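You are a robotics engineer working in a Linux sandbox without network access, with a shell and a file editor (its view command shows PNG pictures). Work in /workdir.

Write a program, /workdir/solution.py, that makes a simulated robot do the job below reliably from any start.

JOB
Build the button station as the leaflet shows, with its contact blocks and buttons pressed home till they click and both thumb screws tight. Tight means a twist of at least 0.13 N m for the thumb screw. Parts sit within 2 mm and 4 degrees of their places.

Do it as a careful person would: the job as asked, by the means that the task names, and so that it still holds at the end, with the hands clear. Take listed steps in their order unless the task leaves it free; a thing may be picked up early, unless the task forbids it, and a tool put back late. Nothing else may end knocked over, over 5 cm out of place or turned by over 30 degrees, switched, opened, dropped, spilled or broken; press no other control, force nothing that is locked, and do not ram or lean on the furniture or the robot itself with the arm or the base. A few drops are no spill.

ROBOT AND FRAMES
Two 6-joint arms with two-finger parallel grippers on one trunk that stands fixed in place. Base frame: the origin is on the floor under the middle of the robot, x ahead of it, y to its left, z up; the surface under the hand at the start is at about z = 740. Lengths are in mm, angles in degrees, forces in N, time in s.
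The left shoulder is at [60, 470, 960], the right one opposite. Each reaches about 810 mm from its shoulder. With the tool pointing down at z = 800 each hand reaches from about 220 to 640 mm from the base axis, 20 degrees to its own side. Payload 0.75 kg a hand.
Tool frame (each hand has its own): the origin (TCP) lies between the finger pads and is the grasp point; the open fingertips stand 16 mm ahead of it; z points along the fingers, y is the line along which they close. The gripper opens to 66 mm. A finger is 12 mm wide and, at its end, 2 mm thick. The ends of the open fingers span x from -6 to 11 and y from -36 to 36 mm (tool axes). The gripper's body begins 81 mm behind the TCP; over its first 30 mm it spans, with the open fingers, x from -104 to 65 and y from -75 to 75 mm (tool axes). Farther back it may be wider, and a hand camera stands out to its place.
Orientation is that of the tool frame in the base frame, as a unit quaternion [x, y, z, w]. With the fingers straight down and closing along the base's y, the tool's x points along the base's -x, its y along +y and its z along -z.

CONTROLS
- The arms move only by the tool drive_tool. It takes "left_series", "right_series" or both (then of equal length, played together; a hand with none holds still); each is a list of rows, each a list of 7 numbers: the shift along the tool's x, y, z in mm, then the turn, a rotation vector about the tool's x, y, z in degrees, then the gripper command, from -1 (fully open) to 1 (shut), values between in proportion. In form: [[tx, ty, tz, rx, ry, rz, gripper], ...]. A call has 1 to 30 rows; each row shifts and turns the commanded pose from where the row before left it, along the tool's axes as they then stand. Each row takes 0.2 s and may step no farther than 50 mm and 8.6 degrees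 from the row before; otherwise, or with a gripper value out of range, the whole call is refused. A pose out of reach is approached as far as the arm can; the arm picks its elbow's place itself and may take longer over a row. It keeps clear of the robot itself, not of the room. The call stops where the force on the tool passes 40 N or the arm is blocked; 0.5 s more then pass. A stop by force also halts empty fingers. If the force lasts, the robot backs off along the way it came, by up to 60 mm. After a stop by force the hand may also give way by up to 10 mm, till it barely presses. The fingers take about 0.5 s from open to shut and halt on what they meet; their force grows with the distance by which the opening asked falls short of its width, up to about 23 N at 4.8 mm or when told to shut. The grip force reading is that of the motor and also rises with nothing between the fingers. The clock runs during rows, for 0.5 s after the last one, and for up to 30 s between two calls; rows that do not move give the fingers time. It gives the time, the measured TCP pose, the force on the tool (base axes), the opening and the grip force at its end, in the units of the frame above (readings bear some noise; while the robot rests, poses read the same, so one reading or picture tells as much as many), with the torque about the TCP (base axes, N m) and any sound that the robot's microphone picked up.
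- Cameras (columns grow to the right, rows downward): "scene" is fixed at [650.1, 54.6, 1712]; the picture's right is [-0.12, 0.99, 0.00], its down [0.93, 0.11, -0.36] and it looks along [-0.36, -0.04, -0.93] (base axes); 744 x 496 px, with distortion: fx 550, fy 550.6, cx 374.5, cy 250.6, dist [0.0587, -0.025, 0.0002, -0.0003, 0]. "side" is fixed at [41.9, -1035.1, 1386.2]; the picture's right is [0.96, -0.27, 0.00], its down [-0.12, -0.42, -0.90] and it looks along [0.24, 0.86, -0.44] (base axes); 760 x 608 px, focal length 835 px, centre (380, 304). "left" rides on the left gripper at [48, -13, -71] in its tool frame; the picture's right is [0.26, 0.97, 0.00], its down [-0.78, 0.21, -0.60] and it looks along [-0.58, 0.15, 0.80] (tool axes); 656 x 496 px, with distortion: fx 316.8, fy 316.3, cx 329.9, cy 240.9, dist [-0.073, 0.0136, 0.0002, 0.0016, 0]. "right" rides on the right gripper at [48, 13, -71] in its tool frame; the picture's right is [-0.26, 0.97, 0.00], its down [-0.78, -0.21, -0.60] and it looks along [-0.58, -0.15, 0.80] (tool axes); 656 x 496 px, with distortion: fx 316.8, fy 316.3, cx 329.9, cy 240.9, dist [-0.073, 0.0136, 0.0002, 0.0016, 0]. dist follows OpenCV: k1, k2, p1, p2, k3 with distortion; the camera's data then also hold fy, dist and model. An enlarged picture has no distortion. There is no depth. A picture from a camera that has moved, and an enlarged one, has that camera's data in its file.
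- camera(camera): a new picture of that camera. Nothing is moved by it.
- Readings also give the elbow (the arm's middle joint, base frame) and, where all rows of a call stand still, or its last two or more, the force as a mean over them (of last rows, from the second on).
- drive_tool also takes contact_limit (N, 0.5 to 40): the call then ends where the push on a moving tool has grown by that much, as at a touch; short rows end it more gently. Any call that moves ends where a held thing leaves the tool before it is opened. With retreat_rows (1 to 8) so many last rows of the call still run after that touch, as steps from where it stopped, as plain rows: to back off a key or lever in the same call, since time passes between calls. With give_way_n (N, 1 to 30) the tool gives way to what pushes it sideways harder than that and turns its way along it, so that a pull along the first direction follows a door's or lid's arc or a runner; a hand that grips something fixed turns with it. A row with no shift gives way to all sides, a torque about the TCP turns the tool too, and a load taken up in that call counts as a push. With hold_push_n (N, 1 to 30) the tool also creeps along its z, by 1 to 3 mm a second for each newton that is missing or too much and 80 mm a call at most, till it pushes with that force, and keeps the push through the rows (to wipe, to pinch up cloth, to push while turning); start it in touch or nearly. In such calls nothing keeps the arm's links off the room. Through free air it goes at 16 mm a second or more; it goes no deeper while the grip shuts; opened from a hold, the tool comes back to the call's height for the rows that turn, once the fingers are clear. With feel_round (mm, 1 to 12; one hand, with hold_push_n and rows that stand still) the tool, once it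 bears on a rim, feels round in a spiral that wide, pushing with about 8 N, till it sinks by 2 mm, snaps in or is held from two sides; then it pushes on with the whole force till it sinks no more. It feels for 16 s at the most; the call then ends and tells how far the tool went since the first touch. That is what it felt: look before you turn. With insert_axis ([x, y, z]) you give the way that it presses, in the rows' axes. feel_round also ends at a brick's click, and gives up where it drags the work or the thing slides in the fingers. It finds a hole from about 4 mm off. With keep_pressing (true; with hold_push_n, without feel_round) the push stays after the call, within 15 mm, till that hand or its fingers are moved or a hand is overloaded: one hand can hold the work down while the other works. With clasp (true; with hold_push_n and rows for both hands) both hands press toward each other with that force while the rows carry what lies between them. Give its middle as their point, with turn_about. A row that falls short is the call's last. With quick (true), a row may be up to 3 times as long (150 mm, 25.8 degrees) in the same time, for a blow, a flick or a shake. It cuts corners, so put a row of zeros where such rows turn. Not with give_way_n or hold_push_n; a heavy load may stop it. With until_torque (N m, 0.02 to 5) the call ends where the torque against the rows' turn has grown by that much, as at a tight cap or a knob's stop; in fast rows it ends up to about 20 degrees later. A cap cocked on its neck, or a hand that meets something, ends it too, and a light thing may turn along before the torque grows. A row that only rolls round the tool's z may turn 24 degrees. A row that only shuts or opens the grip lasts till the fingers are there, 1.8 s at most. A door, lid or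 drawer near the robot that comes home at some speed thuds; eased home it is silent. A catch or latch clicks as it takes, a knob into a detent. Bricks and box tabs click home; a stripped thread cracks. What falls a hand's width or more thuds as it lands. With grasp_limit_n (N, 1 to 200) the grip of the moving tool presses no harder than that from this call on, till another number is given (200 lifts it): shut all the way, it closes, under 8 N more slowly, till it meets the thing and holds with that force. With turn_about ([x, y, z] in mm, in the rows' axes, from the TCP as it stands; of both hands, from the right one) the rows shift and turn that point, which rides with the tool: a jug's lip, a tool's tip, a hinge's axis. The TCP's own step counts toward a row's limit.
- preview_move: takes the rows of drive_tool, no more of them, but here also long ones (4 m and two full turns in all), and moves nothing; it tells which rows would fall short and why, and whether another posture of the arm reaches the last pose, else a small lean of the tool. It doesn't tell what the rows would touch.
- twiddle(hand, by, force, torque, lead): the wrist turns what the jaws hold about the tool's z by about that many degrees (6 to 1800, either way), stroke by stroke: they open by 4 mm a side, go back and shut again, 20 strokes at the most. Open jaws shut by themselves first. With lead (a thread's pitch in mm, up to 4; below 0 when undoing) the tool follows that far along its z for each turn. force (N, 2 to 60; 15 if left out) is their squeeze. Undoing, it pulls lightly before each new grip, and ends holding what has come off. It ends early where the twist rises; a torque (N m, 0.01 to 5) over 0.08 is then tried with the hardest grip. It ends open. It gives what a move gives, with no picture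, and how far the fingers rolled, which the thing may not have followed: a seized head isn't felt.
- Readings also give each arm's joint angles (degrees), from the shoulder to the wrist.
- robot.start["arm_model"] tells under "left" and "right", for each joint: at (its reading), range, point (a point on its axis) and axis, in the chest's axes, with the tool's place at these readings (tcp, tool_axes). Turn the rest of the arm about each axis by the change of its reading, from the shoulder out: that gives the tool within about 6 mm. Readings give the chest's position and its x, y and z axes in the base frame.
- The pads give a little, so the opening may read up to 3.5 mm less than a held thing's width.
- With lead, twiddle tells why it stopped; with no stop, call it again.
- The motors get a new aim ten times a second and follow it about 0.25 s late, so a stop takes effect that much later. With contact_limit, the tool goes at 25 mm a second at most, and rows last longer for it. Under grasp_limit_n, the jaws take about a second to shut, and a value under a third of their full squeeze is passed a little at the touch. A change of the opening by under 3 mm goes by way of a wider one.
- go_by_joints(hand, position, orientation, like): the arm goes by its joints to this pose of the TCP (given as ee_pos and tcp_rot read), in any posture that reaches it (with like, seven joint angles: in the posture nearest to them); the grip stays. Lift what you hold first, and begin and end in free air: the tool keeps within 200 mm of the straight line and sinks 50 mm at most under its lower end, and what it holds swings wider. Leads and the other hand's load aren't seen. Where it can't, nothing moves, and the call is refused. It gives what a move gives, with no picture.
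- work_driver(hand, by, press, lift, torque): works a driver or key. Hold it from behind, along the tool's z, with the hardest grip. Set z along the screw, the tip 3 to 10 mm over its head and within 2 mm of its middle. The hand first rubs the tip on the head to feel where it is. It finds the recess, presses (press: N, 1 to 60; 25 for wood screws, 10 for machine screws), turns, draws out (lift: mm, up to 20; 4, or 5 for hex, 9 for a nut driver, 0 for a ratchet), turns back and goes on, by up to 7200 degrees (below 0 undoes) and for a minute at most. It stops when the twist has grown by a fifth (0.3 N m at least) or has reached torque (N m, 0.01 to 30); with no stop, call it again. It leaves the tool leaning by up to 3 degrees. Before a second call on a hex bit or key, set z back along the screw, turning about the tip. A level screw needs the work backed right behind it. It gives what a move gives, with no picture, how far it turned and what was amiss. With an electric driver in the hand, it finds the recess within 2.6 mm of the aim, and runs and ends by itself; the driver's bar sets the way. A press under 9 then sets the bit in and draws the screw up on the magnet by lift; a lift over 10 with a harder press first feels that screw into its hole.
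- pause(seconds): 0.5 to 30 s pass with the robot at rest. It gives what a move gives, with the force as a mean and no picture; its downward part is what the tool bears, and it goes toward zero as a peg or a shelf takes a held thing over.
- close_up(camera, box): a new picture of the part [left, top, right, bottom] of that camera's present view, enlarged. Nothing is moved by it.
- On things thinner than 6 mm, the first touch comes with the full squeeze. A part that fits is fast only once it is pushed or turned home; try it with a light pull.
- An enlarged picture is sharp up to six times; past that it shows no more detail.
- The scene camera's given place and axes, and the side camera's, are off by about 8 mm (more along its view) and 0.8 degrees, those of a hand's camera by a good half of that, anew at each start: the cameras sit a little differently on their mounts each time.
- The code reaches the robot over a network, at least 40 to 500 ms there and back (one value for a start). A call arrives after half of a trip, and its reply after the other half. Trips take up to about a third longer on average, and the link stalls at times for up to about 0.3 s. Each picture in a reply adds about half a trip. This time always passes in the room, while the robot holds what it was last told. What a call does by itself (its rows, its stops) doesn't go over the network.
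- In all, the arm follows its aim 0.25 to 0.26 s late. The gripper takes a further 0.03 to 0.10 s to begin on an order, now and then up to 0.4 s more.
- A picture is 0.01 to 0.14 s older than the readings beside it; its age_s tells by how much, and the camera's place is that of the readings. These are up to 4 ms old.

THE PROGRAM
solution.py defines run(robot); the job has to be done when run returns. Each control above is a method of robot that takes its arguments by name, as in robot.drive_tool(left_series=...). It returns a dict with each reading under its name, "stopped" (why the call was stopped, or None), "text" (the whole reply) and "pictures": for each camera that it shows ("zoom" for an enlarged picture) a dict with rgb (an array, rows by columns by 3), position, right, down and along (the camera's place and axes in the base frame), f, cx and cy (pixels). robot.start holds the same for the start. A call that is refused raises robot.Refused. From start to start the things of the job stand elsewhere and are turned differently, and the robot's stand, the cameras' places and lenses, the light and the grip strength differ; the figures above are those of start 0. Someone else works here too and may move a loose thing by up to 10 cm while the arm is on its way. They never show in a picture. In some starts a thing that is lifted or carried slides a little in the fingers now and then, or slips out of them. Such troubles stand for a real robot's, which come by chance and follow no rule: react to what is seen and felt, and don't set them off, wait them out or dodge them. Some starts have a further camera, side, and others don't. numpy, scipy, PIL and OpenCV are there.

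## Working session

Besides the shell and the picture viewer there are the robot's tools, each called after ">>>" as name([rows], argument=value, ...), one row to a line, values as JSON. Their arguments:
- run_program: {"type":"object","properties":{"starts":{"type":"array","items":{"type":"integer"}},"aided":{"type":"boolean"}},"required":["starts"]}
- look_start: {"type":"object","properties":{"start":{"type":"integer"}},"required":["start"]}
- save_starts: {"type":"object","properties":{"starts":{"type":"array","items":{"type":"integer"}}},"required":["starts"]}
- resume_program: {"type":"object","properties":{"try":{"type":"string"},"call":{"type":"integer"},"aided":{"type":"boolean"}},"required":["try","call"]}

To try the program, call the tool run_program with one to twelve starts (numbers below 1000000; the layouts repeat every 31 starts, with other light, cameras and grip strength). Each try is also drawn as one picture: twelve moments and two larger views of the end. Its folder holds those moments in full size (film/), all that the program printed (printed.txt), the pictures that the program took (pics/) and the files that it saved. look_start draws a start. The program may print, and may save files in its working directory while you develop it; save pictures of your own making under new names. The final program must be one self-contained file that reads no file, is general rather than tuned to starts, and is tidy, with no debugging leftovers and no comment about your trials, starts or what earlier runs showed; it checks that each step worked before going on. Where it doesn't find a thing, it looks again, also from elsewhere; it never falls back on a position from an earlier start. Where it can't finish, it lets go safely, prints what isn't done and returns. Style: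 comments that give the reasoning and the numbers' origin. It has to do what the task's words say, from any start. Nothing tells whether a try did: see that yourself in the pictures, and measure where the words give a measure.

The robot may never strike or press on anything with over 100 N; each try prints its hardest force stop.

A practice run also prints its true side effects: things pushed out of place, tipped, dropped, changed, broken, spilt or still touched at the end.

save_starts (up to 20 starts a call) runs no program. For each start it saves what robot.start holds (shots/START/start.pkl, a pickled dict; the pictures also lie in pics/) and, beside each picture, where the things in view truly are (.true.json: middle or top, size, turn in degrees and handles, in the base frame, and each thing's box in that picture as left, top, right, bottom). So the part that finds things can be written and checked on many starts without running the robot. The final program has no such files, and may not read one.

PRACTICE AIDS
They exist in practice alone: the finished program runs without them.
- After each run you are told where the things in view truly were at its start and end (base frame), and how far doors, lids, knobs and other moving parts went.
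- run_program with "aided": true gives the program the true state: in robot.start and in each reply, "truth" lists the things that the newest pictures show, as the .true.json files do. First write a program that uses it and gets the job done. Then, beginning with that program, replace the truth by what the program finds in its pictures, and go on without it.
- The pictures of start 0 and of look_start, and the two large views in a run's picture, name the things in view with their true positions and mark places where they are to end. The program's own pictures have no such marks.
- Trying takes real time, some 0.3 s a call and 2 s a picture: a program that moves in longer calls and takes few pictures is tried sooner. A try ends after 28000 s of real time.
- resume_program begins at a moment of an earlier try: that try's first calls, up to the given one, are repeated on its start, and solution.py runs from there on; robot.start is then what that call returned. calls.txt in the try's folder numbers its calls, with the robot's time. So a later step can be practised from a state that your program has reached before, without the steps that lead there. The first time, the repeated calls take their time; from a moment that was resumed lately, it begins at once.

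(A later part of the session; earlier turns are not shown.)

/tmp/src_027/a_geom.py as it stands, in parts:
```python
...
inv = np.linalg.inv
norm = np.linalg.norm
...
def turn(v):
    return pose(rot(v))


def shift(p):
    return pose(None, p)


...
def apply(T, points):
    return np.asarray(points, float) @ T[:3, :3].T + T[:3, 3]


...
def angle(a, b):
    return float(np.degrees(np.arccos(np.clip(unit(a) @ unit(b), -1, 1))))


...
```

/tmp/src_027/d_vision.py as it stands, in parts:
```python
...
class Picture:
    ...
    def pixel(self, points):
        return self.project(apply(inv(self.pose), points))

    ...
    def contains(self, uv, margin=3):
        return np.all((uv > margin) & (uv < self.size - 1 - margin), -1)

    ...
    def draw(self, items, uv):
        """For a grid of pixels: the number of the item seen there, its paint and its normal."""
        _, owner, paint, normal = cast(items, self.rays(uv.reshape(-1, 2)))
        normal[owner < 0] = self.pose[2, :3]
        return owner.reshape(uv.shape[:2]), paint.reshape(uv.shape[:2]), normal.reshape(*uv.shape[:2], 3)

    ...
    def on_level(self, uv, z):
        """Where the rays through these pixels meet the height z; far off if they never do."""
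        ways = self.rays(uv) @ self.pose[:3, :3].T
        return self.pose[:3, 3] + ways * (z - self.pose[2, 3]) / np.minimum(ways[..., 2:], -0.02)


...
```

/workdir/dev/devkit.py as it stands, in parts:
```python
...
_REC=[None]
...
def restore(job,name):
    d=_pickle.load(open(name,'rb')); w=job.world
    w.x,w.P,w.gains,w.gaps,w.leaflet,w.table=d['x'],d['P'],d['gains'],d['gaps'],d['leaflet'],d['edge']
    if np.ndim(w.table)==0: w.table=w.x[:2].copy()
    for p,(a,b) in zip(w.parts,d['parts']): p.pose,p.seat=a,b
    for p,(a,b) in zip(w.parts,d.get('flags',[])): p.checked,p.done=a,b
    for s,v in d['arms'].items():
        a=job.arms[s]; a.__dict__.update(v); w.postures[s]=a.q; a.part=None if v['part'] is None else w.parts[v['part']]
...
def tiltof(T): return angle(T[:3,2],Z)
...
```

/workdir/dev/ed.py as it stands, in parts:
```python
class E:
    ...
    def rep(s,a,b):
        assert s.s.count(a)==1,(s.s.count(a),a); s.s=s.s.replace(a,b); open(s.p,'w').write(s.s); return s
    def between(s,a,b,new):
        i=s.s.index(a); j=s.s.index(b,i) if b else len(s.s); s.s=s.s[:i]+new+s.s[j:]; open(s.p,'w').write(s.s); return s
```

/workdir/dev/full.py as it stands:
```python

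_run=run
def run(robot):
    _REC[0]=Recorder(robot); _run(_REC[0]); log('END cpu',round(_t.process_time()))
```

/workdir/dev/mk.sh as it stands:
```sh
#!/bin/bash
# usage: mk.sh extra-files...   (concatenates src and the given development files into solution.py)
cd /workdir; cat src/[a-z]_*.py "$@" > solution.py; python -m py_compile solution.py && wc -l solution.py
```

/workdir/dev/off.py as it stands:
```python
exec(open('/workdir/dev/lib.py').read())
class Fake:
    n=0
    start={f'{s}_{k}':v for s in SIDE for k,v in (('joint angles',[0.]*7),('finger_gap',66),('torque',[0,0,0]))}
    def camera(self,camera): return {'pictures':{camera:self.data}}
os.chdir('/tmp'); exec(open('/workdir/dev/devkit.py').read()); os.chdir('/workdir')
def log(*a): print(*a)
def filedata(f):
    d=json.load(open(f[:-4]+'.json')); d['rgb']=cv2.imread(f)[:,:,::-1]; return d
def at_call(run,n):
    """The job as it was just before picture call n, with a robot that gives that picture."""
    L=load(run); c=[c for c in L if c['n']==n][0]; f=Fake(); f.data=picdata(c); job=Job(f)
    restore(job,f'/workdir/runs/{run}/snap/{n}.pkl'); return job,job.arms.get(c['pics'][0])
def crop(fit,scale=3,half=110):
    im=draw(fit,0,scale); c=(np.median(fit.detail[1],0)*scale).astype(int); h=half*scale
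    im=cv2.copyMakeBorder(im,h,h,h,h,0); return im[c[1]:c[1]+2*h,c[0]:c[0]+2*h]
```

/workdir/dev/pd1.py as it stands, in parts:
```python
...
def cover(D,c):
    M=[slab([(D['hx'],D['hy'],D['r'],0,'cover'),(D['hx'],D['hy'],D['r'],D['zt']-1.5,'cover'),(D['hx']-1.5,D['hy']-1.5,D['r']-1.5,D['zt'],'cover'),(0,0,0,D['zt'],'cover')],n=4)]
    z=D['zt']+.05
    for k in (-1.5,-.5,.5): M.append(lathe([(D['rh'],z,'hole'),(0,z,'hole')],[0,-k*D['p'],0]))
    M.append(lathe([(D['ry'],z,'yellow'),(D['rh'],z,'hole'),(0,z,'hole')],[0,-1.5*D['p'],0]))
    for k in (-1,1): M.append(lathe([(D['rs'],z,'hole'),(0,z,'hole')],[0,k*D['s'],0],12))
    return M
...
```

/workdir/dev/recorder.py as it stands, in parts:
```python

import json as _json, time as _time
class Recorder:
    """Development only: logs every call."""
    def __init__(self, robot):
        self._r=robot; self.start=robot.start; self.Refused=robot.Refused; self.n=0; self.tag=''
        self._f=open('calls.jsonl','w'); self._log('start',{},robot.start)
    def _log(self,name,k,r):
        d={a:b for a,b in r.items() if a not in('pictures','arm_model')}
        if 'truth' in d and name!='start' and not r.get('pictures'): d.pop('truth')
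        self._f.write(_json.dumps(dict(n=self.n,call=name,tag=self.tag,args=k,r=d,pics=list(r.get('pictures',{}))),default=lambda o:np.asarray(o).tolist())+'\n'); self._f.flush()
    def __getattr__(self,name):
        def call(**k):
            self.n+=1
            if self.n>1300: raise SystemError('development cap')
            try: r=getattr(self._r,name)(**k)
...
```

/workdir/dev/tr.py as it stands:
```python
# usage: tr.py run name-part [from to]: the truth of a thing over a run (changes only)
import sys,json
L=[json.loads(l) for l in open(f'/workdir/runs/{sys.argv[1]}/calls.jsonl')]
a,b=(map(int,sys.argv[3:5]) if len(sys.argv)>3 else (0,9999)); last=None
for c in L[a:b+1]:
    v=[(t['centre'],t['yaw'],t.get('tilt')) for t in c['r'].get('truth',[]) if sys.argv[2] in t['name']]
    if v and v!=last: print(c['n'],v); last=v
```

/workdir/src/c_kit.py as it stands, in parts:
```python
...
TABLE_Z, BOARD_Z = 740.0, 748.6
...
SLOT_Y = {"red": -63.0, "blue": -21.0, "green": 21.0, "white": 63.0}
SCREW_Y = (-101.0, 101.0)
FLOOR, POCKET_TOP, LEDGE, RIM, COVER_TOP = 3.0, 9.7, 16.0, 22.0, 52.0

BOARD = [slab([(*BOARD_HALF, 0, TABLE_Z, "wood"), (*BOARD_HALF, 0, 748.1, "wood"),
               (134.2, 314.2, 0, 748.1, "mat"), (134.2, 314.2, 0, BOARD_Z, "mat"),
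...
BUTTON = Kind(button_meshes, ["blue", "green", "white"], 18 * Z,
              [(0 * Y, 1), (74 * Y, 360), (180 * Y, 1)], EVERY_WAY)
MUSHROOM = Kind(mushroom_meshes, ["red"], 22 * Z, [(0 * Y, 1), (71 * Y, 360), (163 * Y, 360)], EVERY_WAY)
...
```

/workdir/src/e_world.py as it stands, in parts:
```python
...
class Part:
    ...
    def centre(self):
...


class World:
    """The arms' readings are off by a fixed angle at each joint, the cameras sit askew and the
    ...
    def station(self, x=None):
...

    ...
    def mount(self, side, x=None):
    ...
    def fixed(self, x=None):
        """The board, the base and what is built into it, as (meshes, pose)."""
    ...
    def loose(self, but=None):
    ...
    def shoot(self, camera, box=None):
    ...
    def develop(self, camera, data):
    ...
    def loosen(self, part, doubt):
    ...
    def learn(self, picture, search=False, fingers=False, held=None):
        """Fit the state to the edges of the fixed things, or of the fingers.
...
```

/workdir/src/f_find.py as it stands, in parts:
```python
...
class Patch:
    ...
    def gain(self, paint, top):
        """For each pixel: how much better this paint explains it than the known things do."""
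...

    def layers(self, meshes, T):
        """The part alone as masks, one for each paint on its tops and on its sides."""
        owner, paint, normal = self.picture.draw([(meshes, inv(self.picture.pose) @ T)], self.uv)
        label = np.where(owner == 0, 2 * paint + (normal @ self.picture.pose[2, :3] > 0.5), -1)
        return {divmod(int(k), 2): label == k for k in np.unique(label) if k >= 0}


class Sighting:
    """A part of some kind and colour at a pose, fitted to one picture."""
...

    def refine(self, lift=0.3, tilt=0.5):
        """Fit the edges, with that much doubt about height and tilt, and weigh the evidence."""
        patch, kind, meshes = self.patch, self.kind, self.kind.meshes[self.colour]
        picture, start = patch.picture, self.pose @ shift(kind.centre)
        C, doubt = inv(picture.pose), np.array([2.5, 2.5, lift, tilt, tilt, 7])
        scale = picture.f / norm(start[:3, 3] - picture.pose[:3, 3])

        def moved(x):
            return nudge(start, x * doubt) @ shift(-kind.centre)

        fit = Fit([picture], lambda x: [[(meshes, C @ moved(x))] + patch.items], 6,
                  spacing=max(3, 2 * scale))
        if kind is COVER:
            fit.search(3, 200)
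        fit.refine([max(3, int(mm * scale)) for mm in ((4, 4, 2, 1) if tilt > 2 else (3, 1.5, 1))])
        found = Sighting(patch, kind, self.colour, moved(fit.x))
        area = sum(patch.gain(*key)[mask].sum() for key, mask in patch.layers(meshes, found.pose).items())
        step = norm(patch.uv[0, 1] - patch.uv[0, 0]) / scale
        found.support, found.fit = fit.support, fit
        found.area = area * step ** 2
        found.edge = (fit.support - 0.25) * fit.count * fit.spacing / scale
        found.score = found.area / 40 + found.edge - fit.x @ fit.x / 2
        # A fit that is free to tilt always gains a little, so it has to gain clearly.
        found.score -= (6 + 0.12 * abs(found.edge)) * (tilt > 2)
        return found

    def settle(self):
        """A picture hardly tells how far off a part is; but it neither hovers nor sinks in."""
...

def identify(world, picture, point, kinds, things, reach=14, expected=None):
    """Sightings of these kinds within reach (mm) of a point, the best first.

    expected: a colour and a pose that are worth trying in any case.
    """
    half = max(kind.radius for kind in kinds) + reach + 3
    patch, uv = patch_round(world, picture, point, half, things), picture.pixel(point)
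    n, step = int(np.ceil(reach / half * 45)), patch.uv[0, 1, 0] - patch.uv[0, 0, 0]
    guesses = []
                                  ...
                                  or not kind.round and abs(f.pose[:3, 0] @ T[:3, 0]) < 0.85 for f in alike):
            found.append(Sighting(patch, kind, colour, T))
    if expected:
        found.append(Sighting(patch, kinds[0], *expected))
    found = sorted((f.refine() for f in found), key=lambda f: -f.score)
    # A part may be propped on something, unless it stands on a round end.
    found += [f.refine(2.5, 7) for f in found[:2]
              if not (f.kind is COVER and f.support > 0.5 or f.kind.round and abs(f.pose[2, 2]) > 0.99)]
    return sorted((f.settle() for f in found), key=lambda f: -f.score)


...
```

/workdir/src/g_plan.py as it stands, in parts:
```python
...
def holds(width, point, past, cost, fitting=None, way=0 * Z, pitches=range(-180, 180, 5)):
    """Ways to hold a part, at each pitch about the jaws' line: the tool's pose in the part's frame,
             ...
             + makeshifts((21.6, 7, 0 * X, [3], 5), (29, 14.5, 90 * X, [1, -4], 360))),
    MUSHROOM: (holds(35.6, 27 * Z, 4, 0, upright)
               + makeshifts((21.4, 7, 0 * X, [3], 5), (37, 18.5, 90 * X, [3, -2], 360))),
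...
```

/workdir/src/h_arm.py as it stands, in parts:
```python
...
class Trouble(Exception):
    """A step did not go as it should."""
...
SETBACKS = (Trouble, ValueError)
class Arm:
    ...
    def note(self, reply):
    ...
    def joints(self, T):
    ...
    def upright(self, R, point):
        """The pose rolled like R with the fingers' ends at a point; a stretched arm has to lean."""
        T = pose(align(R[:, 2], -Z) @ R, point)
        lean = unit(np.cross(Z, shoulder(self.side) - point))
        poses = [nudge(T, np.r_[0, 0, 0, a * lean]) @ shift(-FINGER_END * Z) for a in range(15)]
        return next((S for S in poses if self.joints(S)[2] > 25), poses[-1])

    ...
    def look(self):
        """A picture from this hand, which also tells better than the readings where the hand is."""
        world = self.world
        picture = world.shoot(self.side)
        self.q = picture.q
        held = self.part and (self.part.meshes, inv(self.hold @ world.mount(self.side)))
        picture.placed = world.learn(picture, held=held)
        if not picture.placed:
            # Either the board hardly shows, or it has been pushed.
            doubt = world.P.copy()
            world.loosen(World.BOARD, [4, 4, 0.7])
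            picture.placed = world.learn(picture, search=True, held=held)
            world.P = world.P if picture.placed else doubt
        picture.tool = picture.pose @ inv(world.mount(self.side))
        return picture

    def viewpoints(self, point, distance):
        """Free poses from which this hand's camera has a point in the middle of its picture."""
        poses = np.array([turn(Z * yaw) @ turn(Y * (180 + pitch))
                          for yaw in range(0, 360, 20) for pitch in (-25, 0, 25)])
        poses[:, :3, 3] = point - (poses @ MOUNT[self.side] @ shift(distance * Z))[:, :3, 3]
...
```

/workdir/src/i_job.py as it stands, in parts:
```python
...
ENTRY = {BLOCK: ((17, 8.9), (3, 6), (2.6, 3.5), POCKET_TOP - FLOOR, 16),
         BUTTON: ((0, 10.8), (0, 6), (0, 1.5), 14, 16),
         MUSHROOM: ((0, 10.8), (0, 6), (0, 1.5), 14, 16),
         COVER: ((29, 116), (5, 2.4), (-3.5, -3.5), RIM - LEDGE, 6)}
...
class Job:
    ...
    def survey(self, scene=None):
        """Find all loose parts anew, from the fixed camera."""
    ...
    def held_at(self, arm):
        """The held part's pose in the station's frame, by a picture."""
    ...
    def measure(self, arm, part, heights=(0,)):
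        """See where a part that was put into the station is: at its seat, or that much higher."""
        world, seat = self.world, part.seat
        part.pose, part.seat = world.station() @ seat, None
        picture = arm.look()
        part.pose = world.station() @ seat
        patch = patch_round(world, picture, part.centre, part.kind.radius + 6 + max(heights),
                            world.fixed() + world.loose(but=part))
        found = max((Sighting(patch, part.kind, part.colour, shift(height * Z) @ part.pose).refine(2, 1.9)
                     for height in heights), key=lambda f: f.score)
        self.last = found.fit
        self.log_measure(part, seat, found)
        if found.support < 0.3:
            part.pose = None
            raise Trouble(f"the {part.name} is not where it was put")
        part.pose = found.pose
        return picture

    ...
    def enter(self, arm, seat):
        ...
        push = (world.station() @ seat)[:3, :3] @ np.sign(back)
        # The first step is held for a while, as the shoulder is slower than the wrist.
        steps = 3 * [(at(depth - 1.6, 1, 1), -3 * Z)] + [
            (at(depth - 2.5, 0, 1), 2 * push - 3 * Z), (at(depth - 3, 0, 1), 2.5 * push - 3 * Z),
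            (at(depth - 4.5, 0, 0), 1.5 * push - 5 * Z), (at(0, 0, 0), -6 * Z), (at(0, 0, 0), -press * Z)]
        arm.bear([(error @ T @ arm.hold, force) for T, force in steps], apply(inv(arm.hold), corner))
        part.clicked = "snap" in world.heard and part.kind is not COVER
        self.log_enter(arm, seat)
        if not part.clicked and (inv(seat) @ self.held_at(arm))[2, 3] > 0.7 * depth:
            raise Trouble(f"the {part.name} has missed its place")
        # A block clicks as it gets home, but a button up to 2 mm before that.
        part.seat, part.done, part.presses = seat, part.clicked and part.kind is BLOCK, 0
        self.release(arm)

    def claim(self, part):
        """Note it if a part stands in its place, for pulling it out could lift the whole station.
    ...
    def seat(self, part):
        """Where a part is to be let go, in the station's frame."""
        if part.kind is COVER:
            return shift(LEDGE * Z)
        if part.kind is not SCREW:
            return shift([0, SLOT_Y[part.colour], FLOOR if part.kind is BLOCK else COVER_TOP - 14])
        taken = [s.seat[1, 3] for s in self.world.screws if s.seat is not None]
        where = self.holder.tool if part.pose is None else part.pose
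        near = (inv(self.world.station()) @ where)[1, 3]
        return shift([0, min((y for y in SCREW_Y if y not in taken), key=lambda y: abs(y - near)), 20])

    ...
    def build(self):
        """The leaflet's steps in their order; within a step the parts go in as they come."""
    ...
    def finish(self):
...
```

```bash
cd /workdir; export OMP_NUM_THREADS=1; cp -r src /tmp/src_030; sed -n 296,316p src/i_job.py; cat dev/ed.py; cat > /tmp/e1.py <<'E'
exec(open('/workdir/dev/ed.py').read())
f=E('src/f_find.py')
f.rep('''    def layers(self, meshes, T):
        """The part alone as masks, one for each paint on its tops and on its sides."""
        owner, paint, normal = self.picture.draw([(meshes, inv(self.picture.pose) @ T)], self.uv)
''','''    def layers(self, meshes, T, hiding=()):
        """A part as masks, one for each paint on its tops and on its sides."""
        owner, paint, normal = self.picture.draw([(meshes, inv(self.picture.pose) @ T), *hiding], self.uv)
''')
f.rep('''        area = sum(patch.gain(*key)[mask].sum() for key, mask in patch.layers(meshes, found.pose).items())
''','''        layers = patch.layers(meshes, found.pose, patch.items * sunk)
        area = sum(patch.gain(*key)[mask].sum() for key, mask in layers.items())
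''')
f.rep('''    def refine(self, lift=0.3, tilt=0.5):
        """Fit the edges, with that much doubt about height and tilt, and weigh the evidence."""
''','''    def refine(self, lift=0.3, tilt=0.5, sunk=False):
        """Fit the edges, with that much doubt about height and tilt, and weigh the evidence.

        sunk: whether it sticks in something that hides a piece of it.
        """
''')
f.rep('''def identify(world, picture''','''def lodged(world, patch, part, seat, heights):
    """The best sighting of a part at its seat or that much higher; a button may also jam askew."""
    def best(poses, tilt):
        return max((Sighting(patch, part.kind, part.colour, world.station() @ T).refine(2, tilt, True)
                    for T in poses), key=lambda f: f.score)

    found = best([shift(height * Z) @ seat for height in heights], 1.9)
    if found.support < 0.4 and part in world.buttons:
        # The higher side of its stem's end is then level with the cover.
        askew = best([seat @ shift(STEM * Z) @ turn(yaw * Z) @ turn(tilt * Y) @ shift(-tilt / 5 * Z)
                      for tilt in (14, 28) for yaw in range(0, 360, 45)], 7)
        return askew if askew.support > found.support + 0.1 else found
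    return found


def identify(world, picture''')
f.rep('''    return sorted((f.settle() for f in found), key=lambda f: -f.score)
''','''    found = [f.settle() for f in found]
    for button in world.buttons if world.cover.done else []:
        seat = shift([0, SLOT_Y[button.colour], COVER_TOP - STEM])
        top = picture.pixel(apply(world.station() @ seat, 25 * Z))
        if button.kind in kinds and button.seat is None and norm(top - uv) < 2 * n * step:
            found.append(lodged(world, patch, button, seat, range(0, 13, 3)))
            # One that seems to stand on the cover so near its hole would have fallen in.
            found[-1].score *= 1.25
    return sorted(found, key=lambda f: -f.score)
''')
k=E('src/c_kit.py')
k.rep('''FLOOR, POCKET_TOP, LEDGE, RIM, COVER_TOP = 3.0, 9.7, 16.0, 22.0, 52.0
''','''FLOOR, POCKET_TOP, LEDGE, RIM, COVER_TOP = 3.0, 9.7, 16.0, 22.0, 52.0
STEM = 14.0     # how far a button goes into the cover
''')
j=E('src/i_job.py')
j.rep('''(0, 6), (0, 1.5), 14, 16),
         MUSHROOM: ((0, 10.8), (0, 6), (0, 1.5), 14, 16),''','''(0, 6), (0, 1.5), STEM, 16),
         MUSHROOM: ((0, 10.8), (0, 6), (0, 1.5), STEM, 16),''')
j.rep("COVER_TOP - 14])","COVER_TOP - STEM])")
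j.rep('''        part.pose = world.station() @ seat
        patch =''','''        if not picture.placed:
            part.pose, part.seat = None, seat
            raise Trouble(f"the {arm.side} hand's camera does not make out the station")
        part.pose = world.station() @ seat
        patch =''')
j.between("        found = max((Sighting(patch, part.kind","        self.last = found.fit","        found = lodged(world, patch, part, seat, heights)\n")
j.rep('''        if not part.clicked and (inv(seat) @ self.held_at(arm))[2, 3] > 0.7 * depth:
            raise Trouble(f"the {part.name} has missed its place")
''','''        reached = np.eye(4) if part.clicked else inv(seat) @ self.held_at(arm)
        if angle(reached[:3, 2], Z) > 12:
            self.misses += 3
            raise Trouble(f"the {part.name} has jammed and turned in the jaws")
        if reached[2, 3] > 0.7 * depth:
            raise Trouble(f"the {part.name} has missed its place")
''')
j.rep('''        part.pose = found.pose
        return picture''','''        part.pose, part.checked = found.pose, True
        return picture''')
h=E('src/h_arm.py')
h.rep("self.joints(S)[2] > 25), poses[-1])","self.joints(S)[2] > 36), poses[-1])")
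h.between('''        picture = world.shoot(self.side)
''','''        picture.tool =''','''        held = self.part and (self.part.meshes, inv(self.hold @ world.mount(self.side)))
        # A picture is a little older than its readings, and the arm may still have been swinging.
        for _ in range(2):
            picture = world.shoot(self.side)
            self.q = picture.q
            picture.placed = world.learn(picture, held=held)
            if picture.placed:
                break
        else:
            # Either the board hardly shows, or it has been pushed.
            doubt = world.P.copy()
            world.loosen(World.BOARD, [4, 4, 0.7])
            picture.placed = world.learn(picture, search=True, held=held)
            world.P = world.P if picture.placed else doubt
''')
g=E('src/g_plan.py')
g.rep("holds(35.6, 27 * Z, 4, 0, upright)","holds(35.6, 27 * Z, 4, 0, lambda pitch: 2 * upright(pitch))")
E
python /tmp/e1.py; diff -r /tmp/src_030 src | grep -c '^[<>]'; grep -n -A22 'def look' src/h_arm.py | head -60
```

```text
        self.release(arm)

    def enter(self, arm, seat):
        """Put the held part into its place in the station.

        The fits are within tenths of a millimetre, finer than the arm can aim; and as it gives
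        way sideways at 0.1 N/mm, it cannot slide a part round in search of a hole either. So the
        part is tipped till one corner dips in anywhere, pushed to that corner's walls and righted.
        """
        world, part = self.world, arm.part
        corner, tilt, back, depth, press = ENTRY[part.kind]
        # Tipped toward the shoulder, the hand has less far to reach.
        signs = np.sign(apply(inv(world.station() @ seat), shoulder(arm.side)))[:2]
        corner, tilt, back = (np.r_[signs * v, 0] for v in (corner, tilt, back))

        def at(height, held_back, tipped):
            return (world.station() @ seat @ shift(corner - held_back * back + height * Z)
                    @ turn(tipped * np.cross(Z, tilt)) @ shift(-corner))

        # It is lined up just above the base's rim, or the cover.
        hover = max(depth, RIM - seat[2, 3]) + 7
class E:
    def __init__(s,p): s.p='/workdir/'+p; s.s=open(s.p).read()
    def rep(s,a,b):
        assert s.s.count(a)==1,(s.s.count(a),a); s.s=s.s.replace(a,b); open(s.p,'w').write(s.s); return s
    def between(s,a,b,new):
        i=s.s.index(a); j=s.s.index(b,i) if b else len(s.s); s.s=s.s[:i]+new+s.s[j:]; open(s.p,'w').write(s.s); return s
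78
239:    def look(self):
240-        """A picture from this hand, which also tells better than the readings where the hand is."""
241-        world = self.world
242-        held = self.part and (self.part.meshes, inv(self.hold @ world.mount(self.side)))
243-        # A picture is a little older than its readings, and the arm may still have been swinging.
244-        for _ in range(2):
245-            picture = world.shoot(self.side)
246-            self.q = picture.q
247-            picture.placed = world.learn(picture, held=held)
248-            if picture.placed:
249-                break
250-        else:
251-            # Either the board hardly shows, or it has been pushed.
252-            doubt = world.P.copy()
253-            world.loosen(World.BOARD, [4, 4, 0.7])
254-            picture.placed = world.learn(picture, search=True, held=held)
255-            world.P = world.P if picture.placed else doubt
256-        picture.tool = picture.pose @ inv(world.mount(self.side))
257-        return picture
258-
259-    def viewpoints(self, point, distance):
260-        """Free poses from which this hand's camera has a point in the middle of its picture."""
261-        poses = np.array([turn(Z * yaw) @ turn(Y * (180 + pitch))
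```

```bash
cd /workdir; export OMP_NUM_THREADS=1; cat > /tmp/e2.py <<'E'
exec(open('/workdir/dev/ed.py').read())
j=E('src/i_job.py')
j.rep("        part.pose, part.checked = found.pose, True\n","        part.pose = found.pose\n")
j.rep('''            part.pose, part.seat = None, seat
            raise Trouble(f"the {arm.side} hand's camera does not make out the station")
''','''            part.pose, part.seat = None, seat
            self.survey()
            raise Trouble(f"the {arm.side} hand's camera does not make out the station")
''')
E
python /tmp/e2.py; cat > /tmp/t1.py <<'E'
exec(open('/workdir/dev/off.py').read())
def show(found): print([(f.colour,round(f.score),round(f.support,2),round(tiltof(f.pose)),f.centre.round().tolist()) for f in found[:4]])
for run,calls,pt,kinds in (('030_start156',range(759,767),[445,-3,810],[BUTTON]),('030_start156',[768,780],[445,-3,810],[BUTTON]),('030_start166',list(range(562,570))+[571,573],[400,-143,815],[BUTTON,MUSHROOM])):
    for n in calls:
        job,arm=at_call(run,n); w=job.world
        if arm: p=arm.look()
        else: p=w.develop('scene',job.robot.data)
        if not p.contains(p.pixel(np.array(pt,float)),40): continue
        for q in w.parts:
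            if q.seat is None: q.pose=None
        t=time.time(); f=identify(w,p,p.on_level(p.pixel(np.array(pt,float)),BOARD_Z+12) if not arm else np.array(pt,float),kinds,w.fixed()+w.loose()); print(run,n,round(time.time()-t,1),end=' '); show(f)
job,arm=at_call('030_start166',555); w=job.world; part=w.buttons[0]; part.seat=shift([0,-63,38])
job.measure(arm,part,np.arange(0,15,3)); print(part.centre,tiltof(part.pose),job.claim(part))
E
python /tmp/t1.py 2>&1 | grep -v '^learn'; python dev/tr.py 030_start166 'red button' 540 600
```

```text
030_start156 759 1.0 [('blue', 177, 0.54, 2, [444.0, -3.0, 817.0]), ('blue', 136, 0.52, 0, [445.0, -3.0, 818.0]), ('blue', 71, 0.0, 0, [445.0, -3.0, 818.0])]
030_start156 760 0.8 [('blue', 179, 0.55, 3, [444.0, -3.0, 815.0]), ('blue', 132, 0.5, 0, [445.0, -3.0, 818.0]), ('blue', 72, 0.0, 0, [445.0, -2.0, 818.0])]
030_start156 768 0.9 [('blue', 225, 0.57, 1, [444.0, -4.0, 807.0]), ('blue', 112, 0.0, 0, [447.0, -2.0, 818.0]), ('blue', 91, 0.37, 0, [446.0, -2.0, 818.0])]
030_start156 780 0.9 [('blue', 318, 0.79, 2, [444.0, -5.0, 805.0]), ('blue', 116, 0.0, 0, [438.0, -9.0, 818.0]), ('blue', 78, 0.32, 0, [440.0, -8.0, 818.0]), ('blue', 60, 0.0, 74, [441.0, -7.0, 815.0])]
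030_start166 562 2.8 [('red', 281, 0.57, 25, [403.0, -141.0, 814.0]), ('red', 196, 0.85, 0, [402.0, -139.0, 822.0]), ('red', 178, 0.31, 0, [402.0, -139.0, 822.0]), ('red', 120, 0.2, 71, [404.0, -144.0, 817.0])]
030_start166 571 2.1 [('red', 310, 0.54, 26, [402.0, -141.0, 815.0]), ('red', 177, 0.3, 62, [404.0, -140.0, 819.0]), ('red', 174, 0.3, 62, [403.0, -140.0, 819.0]), ('red', 141, 0.19, 71, [404.0, -139.0, 817.0])]
030_start166 573 2.2 [('red', 328, 0.56, 26, [402.0, -141.0, 815.0]), ('red', 190, 0.32, 62, [403.0, -140.0, 819.0]), ('red', 185, 0.3, 63, [404.0, -139.0, 819.0]), ('red', 161, 0.22, 71, [405.0, -139.0, 817.0])]
measure red button [-2.6  0.2  7.7  7.  25.  -4. ] sup 0.58 z 45.7
[ 402.82 -140.06  814.11] 25.941332706010403 None
546 [([388.0, -142.0, 842.0], 64.0, 11)]
548 [([392.0, -142.0, 828.0], 64.0, 10)]
550 [([400.0, -144.0, 811.0], 62.0, 29)]
555 [([399.0, -145.0, 812.0], 61.0, 26)]
```

```bash
cd /workdir; cat dev/x8.py; cat > dev/x9.py <<'E'

def run(robot):
    _REC[0]=Recorder(robot); job=Job(_REC[0]); restore(job,'/workdir/runs/030_start166/snap/555.pkl')
    w=job.world; w.buttons[0].seat=shift([0,-63,38]); job.prepare=lambda: None
    for a in job.arms.values(): a.note(robot.start)
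    for p in w.parts:
        if p.done: p.seat=p.seat
    adv=job.advance; job.advance=lambda parts: adv(parts) if parts else None
    try: job.build()
    except SETBACKS as t: print('gave up',t)
    job.finish(); print([p.name for p in w.parts if not p.done])
E
bash dev/mk.sh dev/recorder.py dev/devkit.py dev/x9.py; sed -n 550,558p runs/030_start166/calls.txt | cut -c1-100
```

```text
def run(robot):
    R=_REC[0]=Recorder(robot); job=Job(R)
    restore(job,'/workdir/runs/027_start144/snap/814.pkl'); w=job.world
    for p in w.parts: p.presses=0
    def show(tag):
        r=R.camera(camera='scene'); print(tag,repr(w.heard),[(t['name'][:1],t['centre'],t['tilt'],t['foot_top_z']) for t in r['truth'] if t['name'].endswith(' button')])
    g=[p for p in w.buttons if p.colour=='green'][0]; g.seat,g.pose=job.seat(g),None
    show('start')
    for c in ('green','white','blue','red','white'):
        p=[p for p in w.buttons if p.colour==c][0]; w.heard=''; job.press_home(p); job.use(None); show(c)
2372 solution.py
550 1073.1 s camera
551 1075.2 s drive_tool
552 1076.5 s drive_tool
553 1078.1 s drive_tool
554 1079.7 s drive_tool
555 1080.0 s camera
556 1081.7 s drive_tool
557 1082.9 s drive_tool
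558 1084.5 s drive_tool
```

>>> resume_program(try="030_start166", call=554, aided=true)

```text
start 166: the program ran to its end; ended at 1196 s after 68 calls; force stops 0; side effects: none; picture: runs/031_start166/film.png
truly, at the start (base frame, mm): station cover middle [530.0, -80.0, 767.0], turned -90.0 degrees; white contact block middle [388.0, 142.0, 764.0], turned 98.0 degrees; green contact block middle [553.0, 134.0, 764.0], turned -112.0 degrees; blue contact block middle [629.0, 76.0, 749.0], turned 43.0 degrees; red contact block middle [332.0, 193.0, 764.0], turned 135.0 degrees; white button middle [309.0, -422.0, 754.0], turned 11.0 degrees; green button middle [500.0, -389.0, 763.0], turned -24.0 degrees; blue button middle [589.0, -285.0, 763.0], turned 82.0 degrees; red button middle [437.0, -513.0, 756.0], turned -49.0 degrees; thumb screw middle [290.0, 74.0, 769.0], turned -82.0 degrees; thumb screw middle [573.0, -340.0, 759.0], turned -1.0 degrees; station base middle [395.0, -71.0, 760.0], turned -90.0 degrees; station kit board middle [455.0, -80.0, 767.0], turned -90.0 degrees
truly, at the end (base frame, mm): station cover middle [394.0, -79.0, 783.0], turned -90.0 degrees; white contact block middle [394.0, -15.0, 768.0], turned -90.0 degrees; green contact block middle [393.0, -57.0, 768.0], turned -90.0 degrees; blue contact block middle [393.0, -99.0, 768.0], turned 90.0 degrees; red contact block middle [393.0, -141.0, 768.0], turned 90.0 degrees; white button middle [394.0, -16.0, 801.0], turned 79.0 degrees; green button middle [394.0, -58.0, 801.0], turned -151.0 degrees; blue button middle [394.0, -100.0, 801.0], turned -69.0 degrees; red button middle [394.0, -142.0, 805.0], turned -43.0 degrees; thumb screw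 middle [483.0, 45.0, 778.0], turned 135.0 degrees; thumb screw middle [393.0, -179.0, 788.0], turned 57.0 degrees
[]
```

```bash
cd /workdir; python dev/tr.py 030_start166 'thumb' | cut -c1-150 | tail -40; grep -n -e 'thumb screw' -e twist runs/030_start166/log.txt | grep -v measure | head -40 | cut -c1-170; grep -v ' learn \| aim ' runs/031_start166/log.txt | cut -c1-160; python dev/tr.py 031_start166 thumb
```

```text
0 [([290.0, 74.0, 769.0], -82.0, 180), ([573.0, -340.0, 759.0], -1.0, 90)]
101 [([290.0, 74.0, 769.0], -82.0, 180), ([573.0, -339.0, 759.0], -1.0, 90)]
174 [([368.0, 149.0, 785.0], -45.0, 90), ([573.0, -339.0, 759.0], -1.0, 90)]
181 [([359.0, 150.0, 756.0], -35.0, 80), ([573.0, -339.0, 759.0], -1.0, 90)]
188 [([359.0, 150.0, 756.0], -35.0, 80), ([390.0, -182.0, 851.0], 103.0, 0)]
190 [([359.0, 150.0, 756.0], -35.0, 80), ([396.0, -180.0, 836.0], 103.0, 1)]
192 [([359.0, 150.0, 756.0], -35.0, 80), ([396.0, -179.0, 836.0], 104.0, 1)]
194 [([359.0, 150.0, 756.0], -35.0, 80), ([397.0, -176.0, 837.0], 104.0, 1)]
196 [([359.0, 150.0, 756.0], -35.0, 80), ([396.0, -179.0, 836.0], 104.0, 0)]
198 [([359.0, 150.0, 756.0], -35.0, 80), ([397.0, -178.0, 836.0], 104.0, 0)]
200 [([359.0, 150.0, 756.0], -35.0, 80), ([395.0, -179.0, 822.0], 104.0, 0)]
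206 [([359.0, 150.0, 756.0], -35.0, 80), ([395.0, -179.0, 793.0], 104.0, 0)]
217 [([359.0, 150.0, 756.0], -35.0, 80), ([393.0, -179.0, 792.0], 134.0, 0)]
227 [([359.0, 150.0, 756.0], -35.0, 80), ([393.0, -180.0, 791.0], 164.0, 0)]
233 [([359.0, 150.0, 756.0], -35.0, 80), ([393.0, -181.0, 791.0], -166.0, 0)]
239 [([359.0, 150.0, 756.0], -35.0, 80), ([393.0, -181.0, 790.0], -136.0, 0)]
245 [([359.0, 150.0, 756.0], -35.0, 80), ([393.0, -181.0, 789.0], -107.0, 0)]
259 [([359.0, 150.0, 756.0], -35.0, 80), ([393.0, -181.0, 788.0], -71.0, 0)]
300 [([359.0, 150.0, 756.0], -35.0, 80), ([393.0, -181.0, 788.0], 70.0, 0)]
342 [([359.0, 150.0, 756.0], -35.0, 80), ([393.0, -181.0, 788.0], 57.0, 0)]
349 [([393.0, 26.0, 849.0], -41.0, 2), ([393.0, -181.0, 788.0], 57.0, 0)]
351 [([394.0, 22.0, 837.0], -41.0, 1), ([393.0, -181.0, 788.0], 57.0, 0)]
353 [([396.0, 19.0, 838.0], -42.0, 1), ([393.0, -181.0, 788.0], 57.0, 0)]
355 [([397.0, 20.0, 839.0], -42.0, 1), ([393.0, -181.0, 788.0], 57.0, 0)]
357 [([397.0, 20.0, 838.0], -41.0, 1), ([393.0, -181.0, 788.0], 57.0, 0)]
359 [([396.0, 20.0, 824.0], -42.0, 1), ([393.0, -181.0, 788.0], 57.0, 0)]
365 [([395.0, 21.0, 793.0], -43.0, 0), ([393.0, -181.0, 788.0], 57.0, 0)]
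378 [([395.0, 22.0, 792.0], -13.0, 0), ([394.0, -180.0, 788.0], 57.0, 0)]
390 [([395.0, 21.0, 791.0], 18.0, 0), ([394.0, -181.0, 788.0], 57.0, 0)]
396 [([395.0, 22.0, 791.0], 47.0, 0), ([395.0, -180.0, 788.0], 57.0, 0)]
402 [([394.0, 22.0, 790.0], 76.0, 0), ([395.0, -180.0, 788.0], 58.0, 0)]
410 [([394.0, 22.0, 789.0], 120.0, 0), ([395.0, -180.0, 788.0], 58.0, 0)]
436 [([394.0, 22.0, 788.0], 155.0, 0), ([395.0, -180.0, 788.0], 58.0, 0)]
483 [([395.0, 22.0, 788.0], -75.0, 0), ([393.0, -180.0, 788.0], 57.0, 0)]
500 [([395.0, 21.0, 788.0], -75.0, 0), ([394.0, -181.0, 788.0], 57.0, 0)]
508 [([395.0, 22.0, 788.0], -75.0, 0), ([394.0, -180.0, 788.0], 57.0, 0)]
529 [([394.0, 22.0, 788.0], -74.0, 0), ([394.0, -180.0, 788.0], 58.0, 0)]
620 [([394.0, 21.0, 788.0], -74.0, 0), ([394.0, -181.0, 788.0], 58.0, 0)]
110:[163] MOVE second thumb screw   left stage 20.6 w 19.5 tilt 40 50 at [289.  90. 755.] ([337.0, 140.0], 90) cpu 154
112:[166] found second thumb screw [('black', 88, 0.6, 180), ('black', 87, 0.6, 180)] [-0.4 -0.7  0. ]
113:[166] MOVE second thumb screw checked  left stage 21.3 w 19.5 tilt 45 45 at [289.  85. 758.] ([342.0, 131.0], 90) cpu 160
116:[178] MOVE first thumb screw   right final 3.3 w 19.5 tilt 40 50 at [ 575. -369.  766.]  cpu 161
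118:[181] found first thumb screw [('black', 149, 0.69, 90), ('black', 147, 0.69, 90), ('black', 139, 0.73, 87)] [-0.5  1.4  0.1]
119:[181] MOVE first thumb screw checked  right final 3.3 w 19.5 tilt 40 50 at [ 574. -367.  766.]  cpu 162
143:[216] twist -0.07 330.0
153:[226] twist -0.03 330.0
157:[232] twist -0.11 330.0
161:[238] twist -0.03 330.0
165:[244] twist -0.05 330.0
169:[258] twist -0.03 324.22
173:[273] twist 0.13 200.0
174:[286] twist 0.13
175:[299] twist 0.18
185:[310] twist 0.37 40.0
186:[323] twist 0.21
187:[336] twist 0.21
188:[339] MOVE second thumb screw   left final 3.3 w 19.5 tilt 40 50 at [390. 172. 766.]  cpu 174
190:[342] found second thumb screw [('black', 134, 0.63, 80), ('black', 122, 0.64, 79), ('black', 107, 0.51, 85)] [-7.5  5.5  1.3]
191:[342] MOVE second thumb screw checked  left final 2.9 w 19.5 tilt 30 50 at [380. 177. 769.]  cpu 176
216:[377] twist -0.01 330.0
229:[389] twist -0.04 330.0
233:[395] twist -0.06 330.0
237:[401] twist -0.04 330.0
244:[409] twist 0.03 315.86
257:[435] twist -0.07 326.75
261:[451] twist 0.15 220.0
262:[464] twist 0.2
263:[477] twist 0.28
[2] measure red button [-4.   0.4  8.2  0.7 30.   0.6] sup 0.58 z 46.2
[2] TROUBLE the red button does not stand in its place 
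[6] MOVE blue button   right final 0.2 w 28.8 tilt 0 0 at [ 588. -282.  780.]  cpu 4
[8] found blue button [('blue', 166, 0.43, 0), ('blue', 164, 0.42, 0), ('blue', 145, 0.34, 0)] [-0.6  0.5 -0.1]
[8] MOVE blue button checked  right final 0.1 w 28.8 tilt 0 0 at [ 588. -282.  780.]  cpu 6
[12] take off [ 0.   0.   0.4  0.4 -0.5  0.3]
[23] entered blue button snap e [ 0.3 -1.  -0.3  0.4  0.5 -0.1] z -0.6
[28] measure blue button [-0.6  0.7  0.1  1.1  1.2  1. ] sup 0.76 z 38.1
[36] measure blue button [-0.8 -0.3 -0.  -0.9  1.3  2.9] sup 0.76 z 38.0
[36] MOVE red button   right final 1.8 w 35.6 tilt 30 0 at [ 415. -137.  827.]  cpu 11
[38] found red button [('red', 315, 0.55, 30), ('red', 266, 0.53, 30), ('red', 257, 0.54, 30)] [-0.9 -0.4  0.3]
[38] MOVE red button checked  right final 2.4 w 35.6 tilt 30 0 at [ 409. -137.  830.]  cpu 14
[42] take off [ 1.2 -1.4  0.6 -0.  -0.1 -0.2]
[54] entered red button snap e [ 0.2 -1.  -0.9  0.4  0.2 -0.1] z -0.2
[59] measure red button [-0.2 -0.3 -0.8  0.5  2.  -1.1] sup 0.48 z 37.2
[67] measure red button [-0.4 -0.2 -0.9 -0.9  1.3 -0.6] sup 0.49 z 37.1
0 [([483.0, 45.0, 778.0], 135.0, 180), ([394.0, -180.0, 788.0], 57.0, 0)]
59 [([483.0, 45.0, 778.0], 135.0, 180), ([393.0, -180.0, 788.0], 57.0, 0)]
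67 [([483.0, 45.0, 778.0], 135.0, 180), ([393.0, -179.0, 788.0], 57.0, 0)]
```

```bash
cd /workdir; bash dev/mk.sh dev/recorder.py dev/devkit.py dev/full.py; rm -rf /tmp/src_032; cp -r src /tmp/src_032; df -h /workdir | tail -1
```

```text
2365 solution.py
/dev/vda        252G  4.8G   77G   6% /
```

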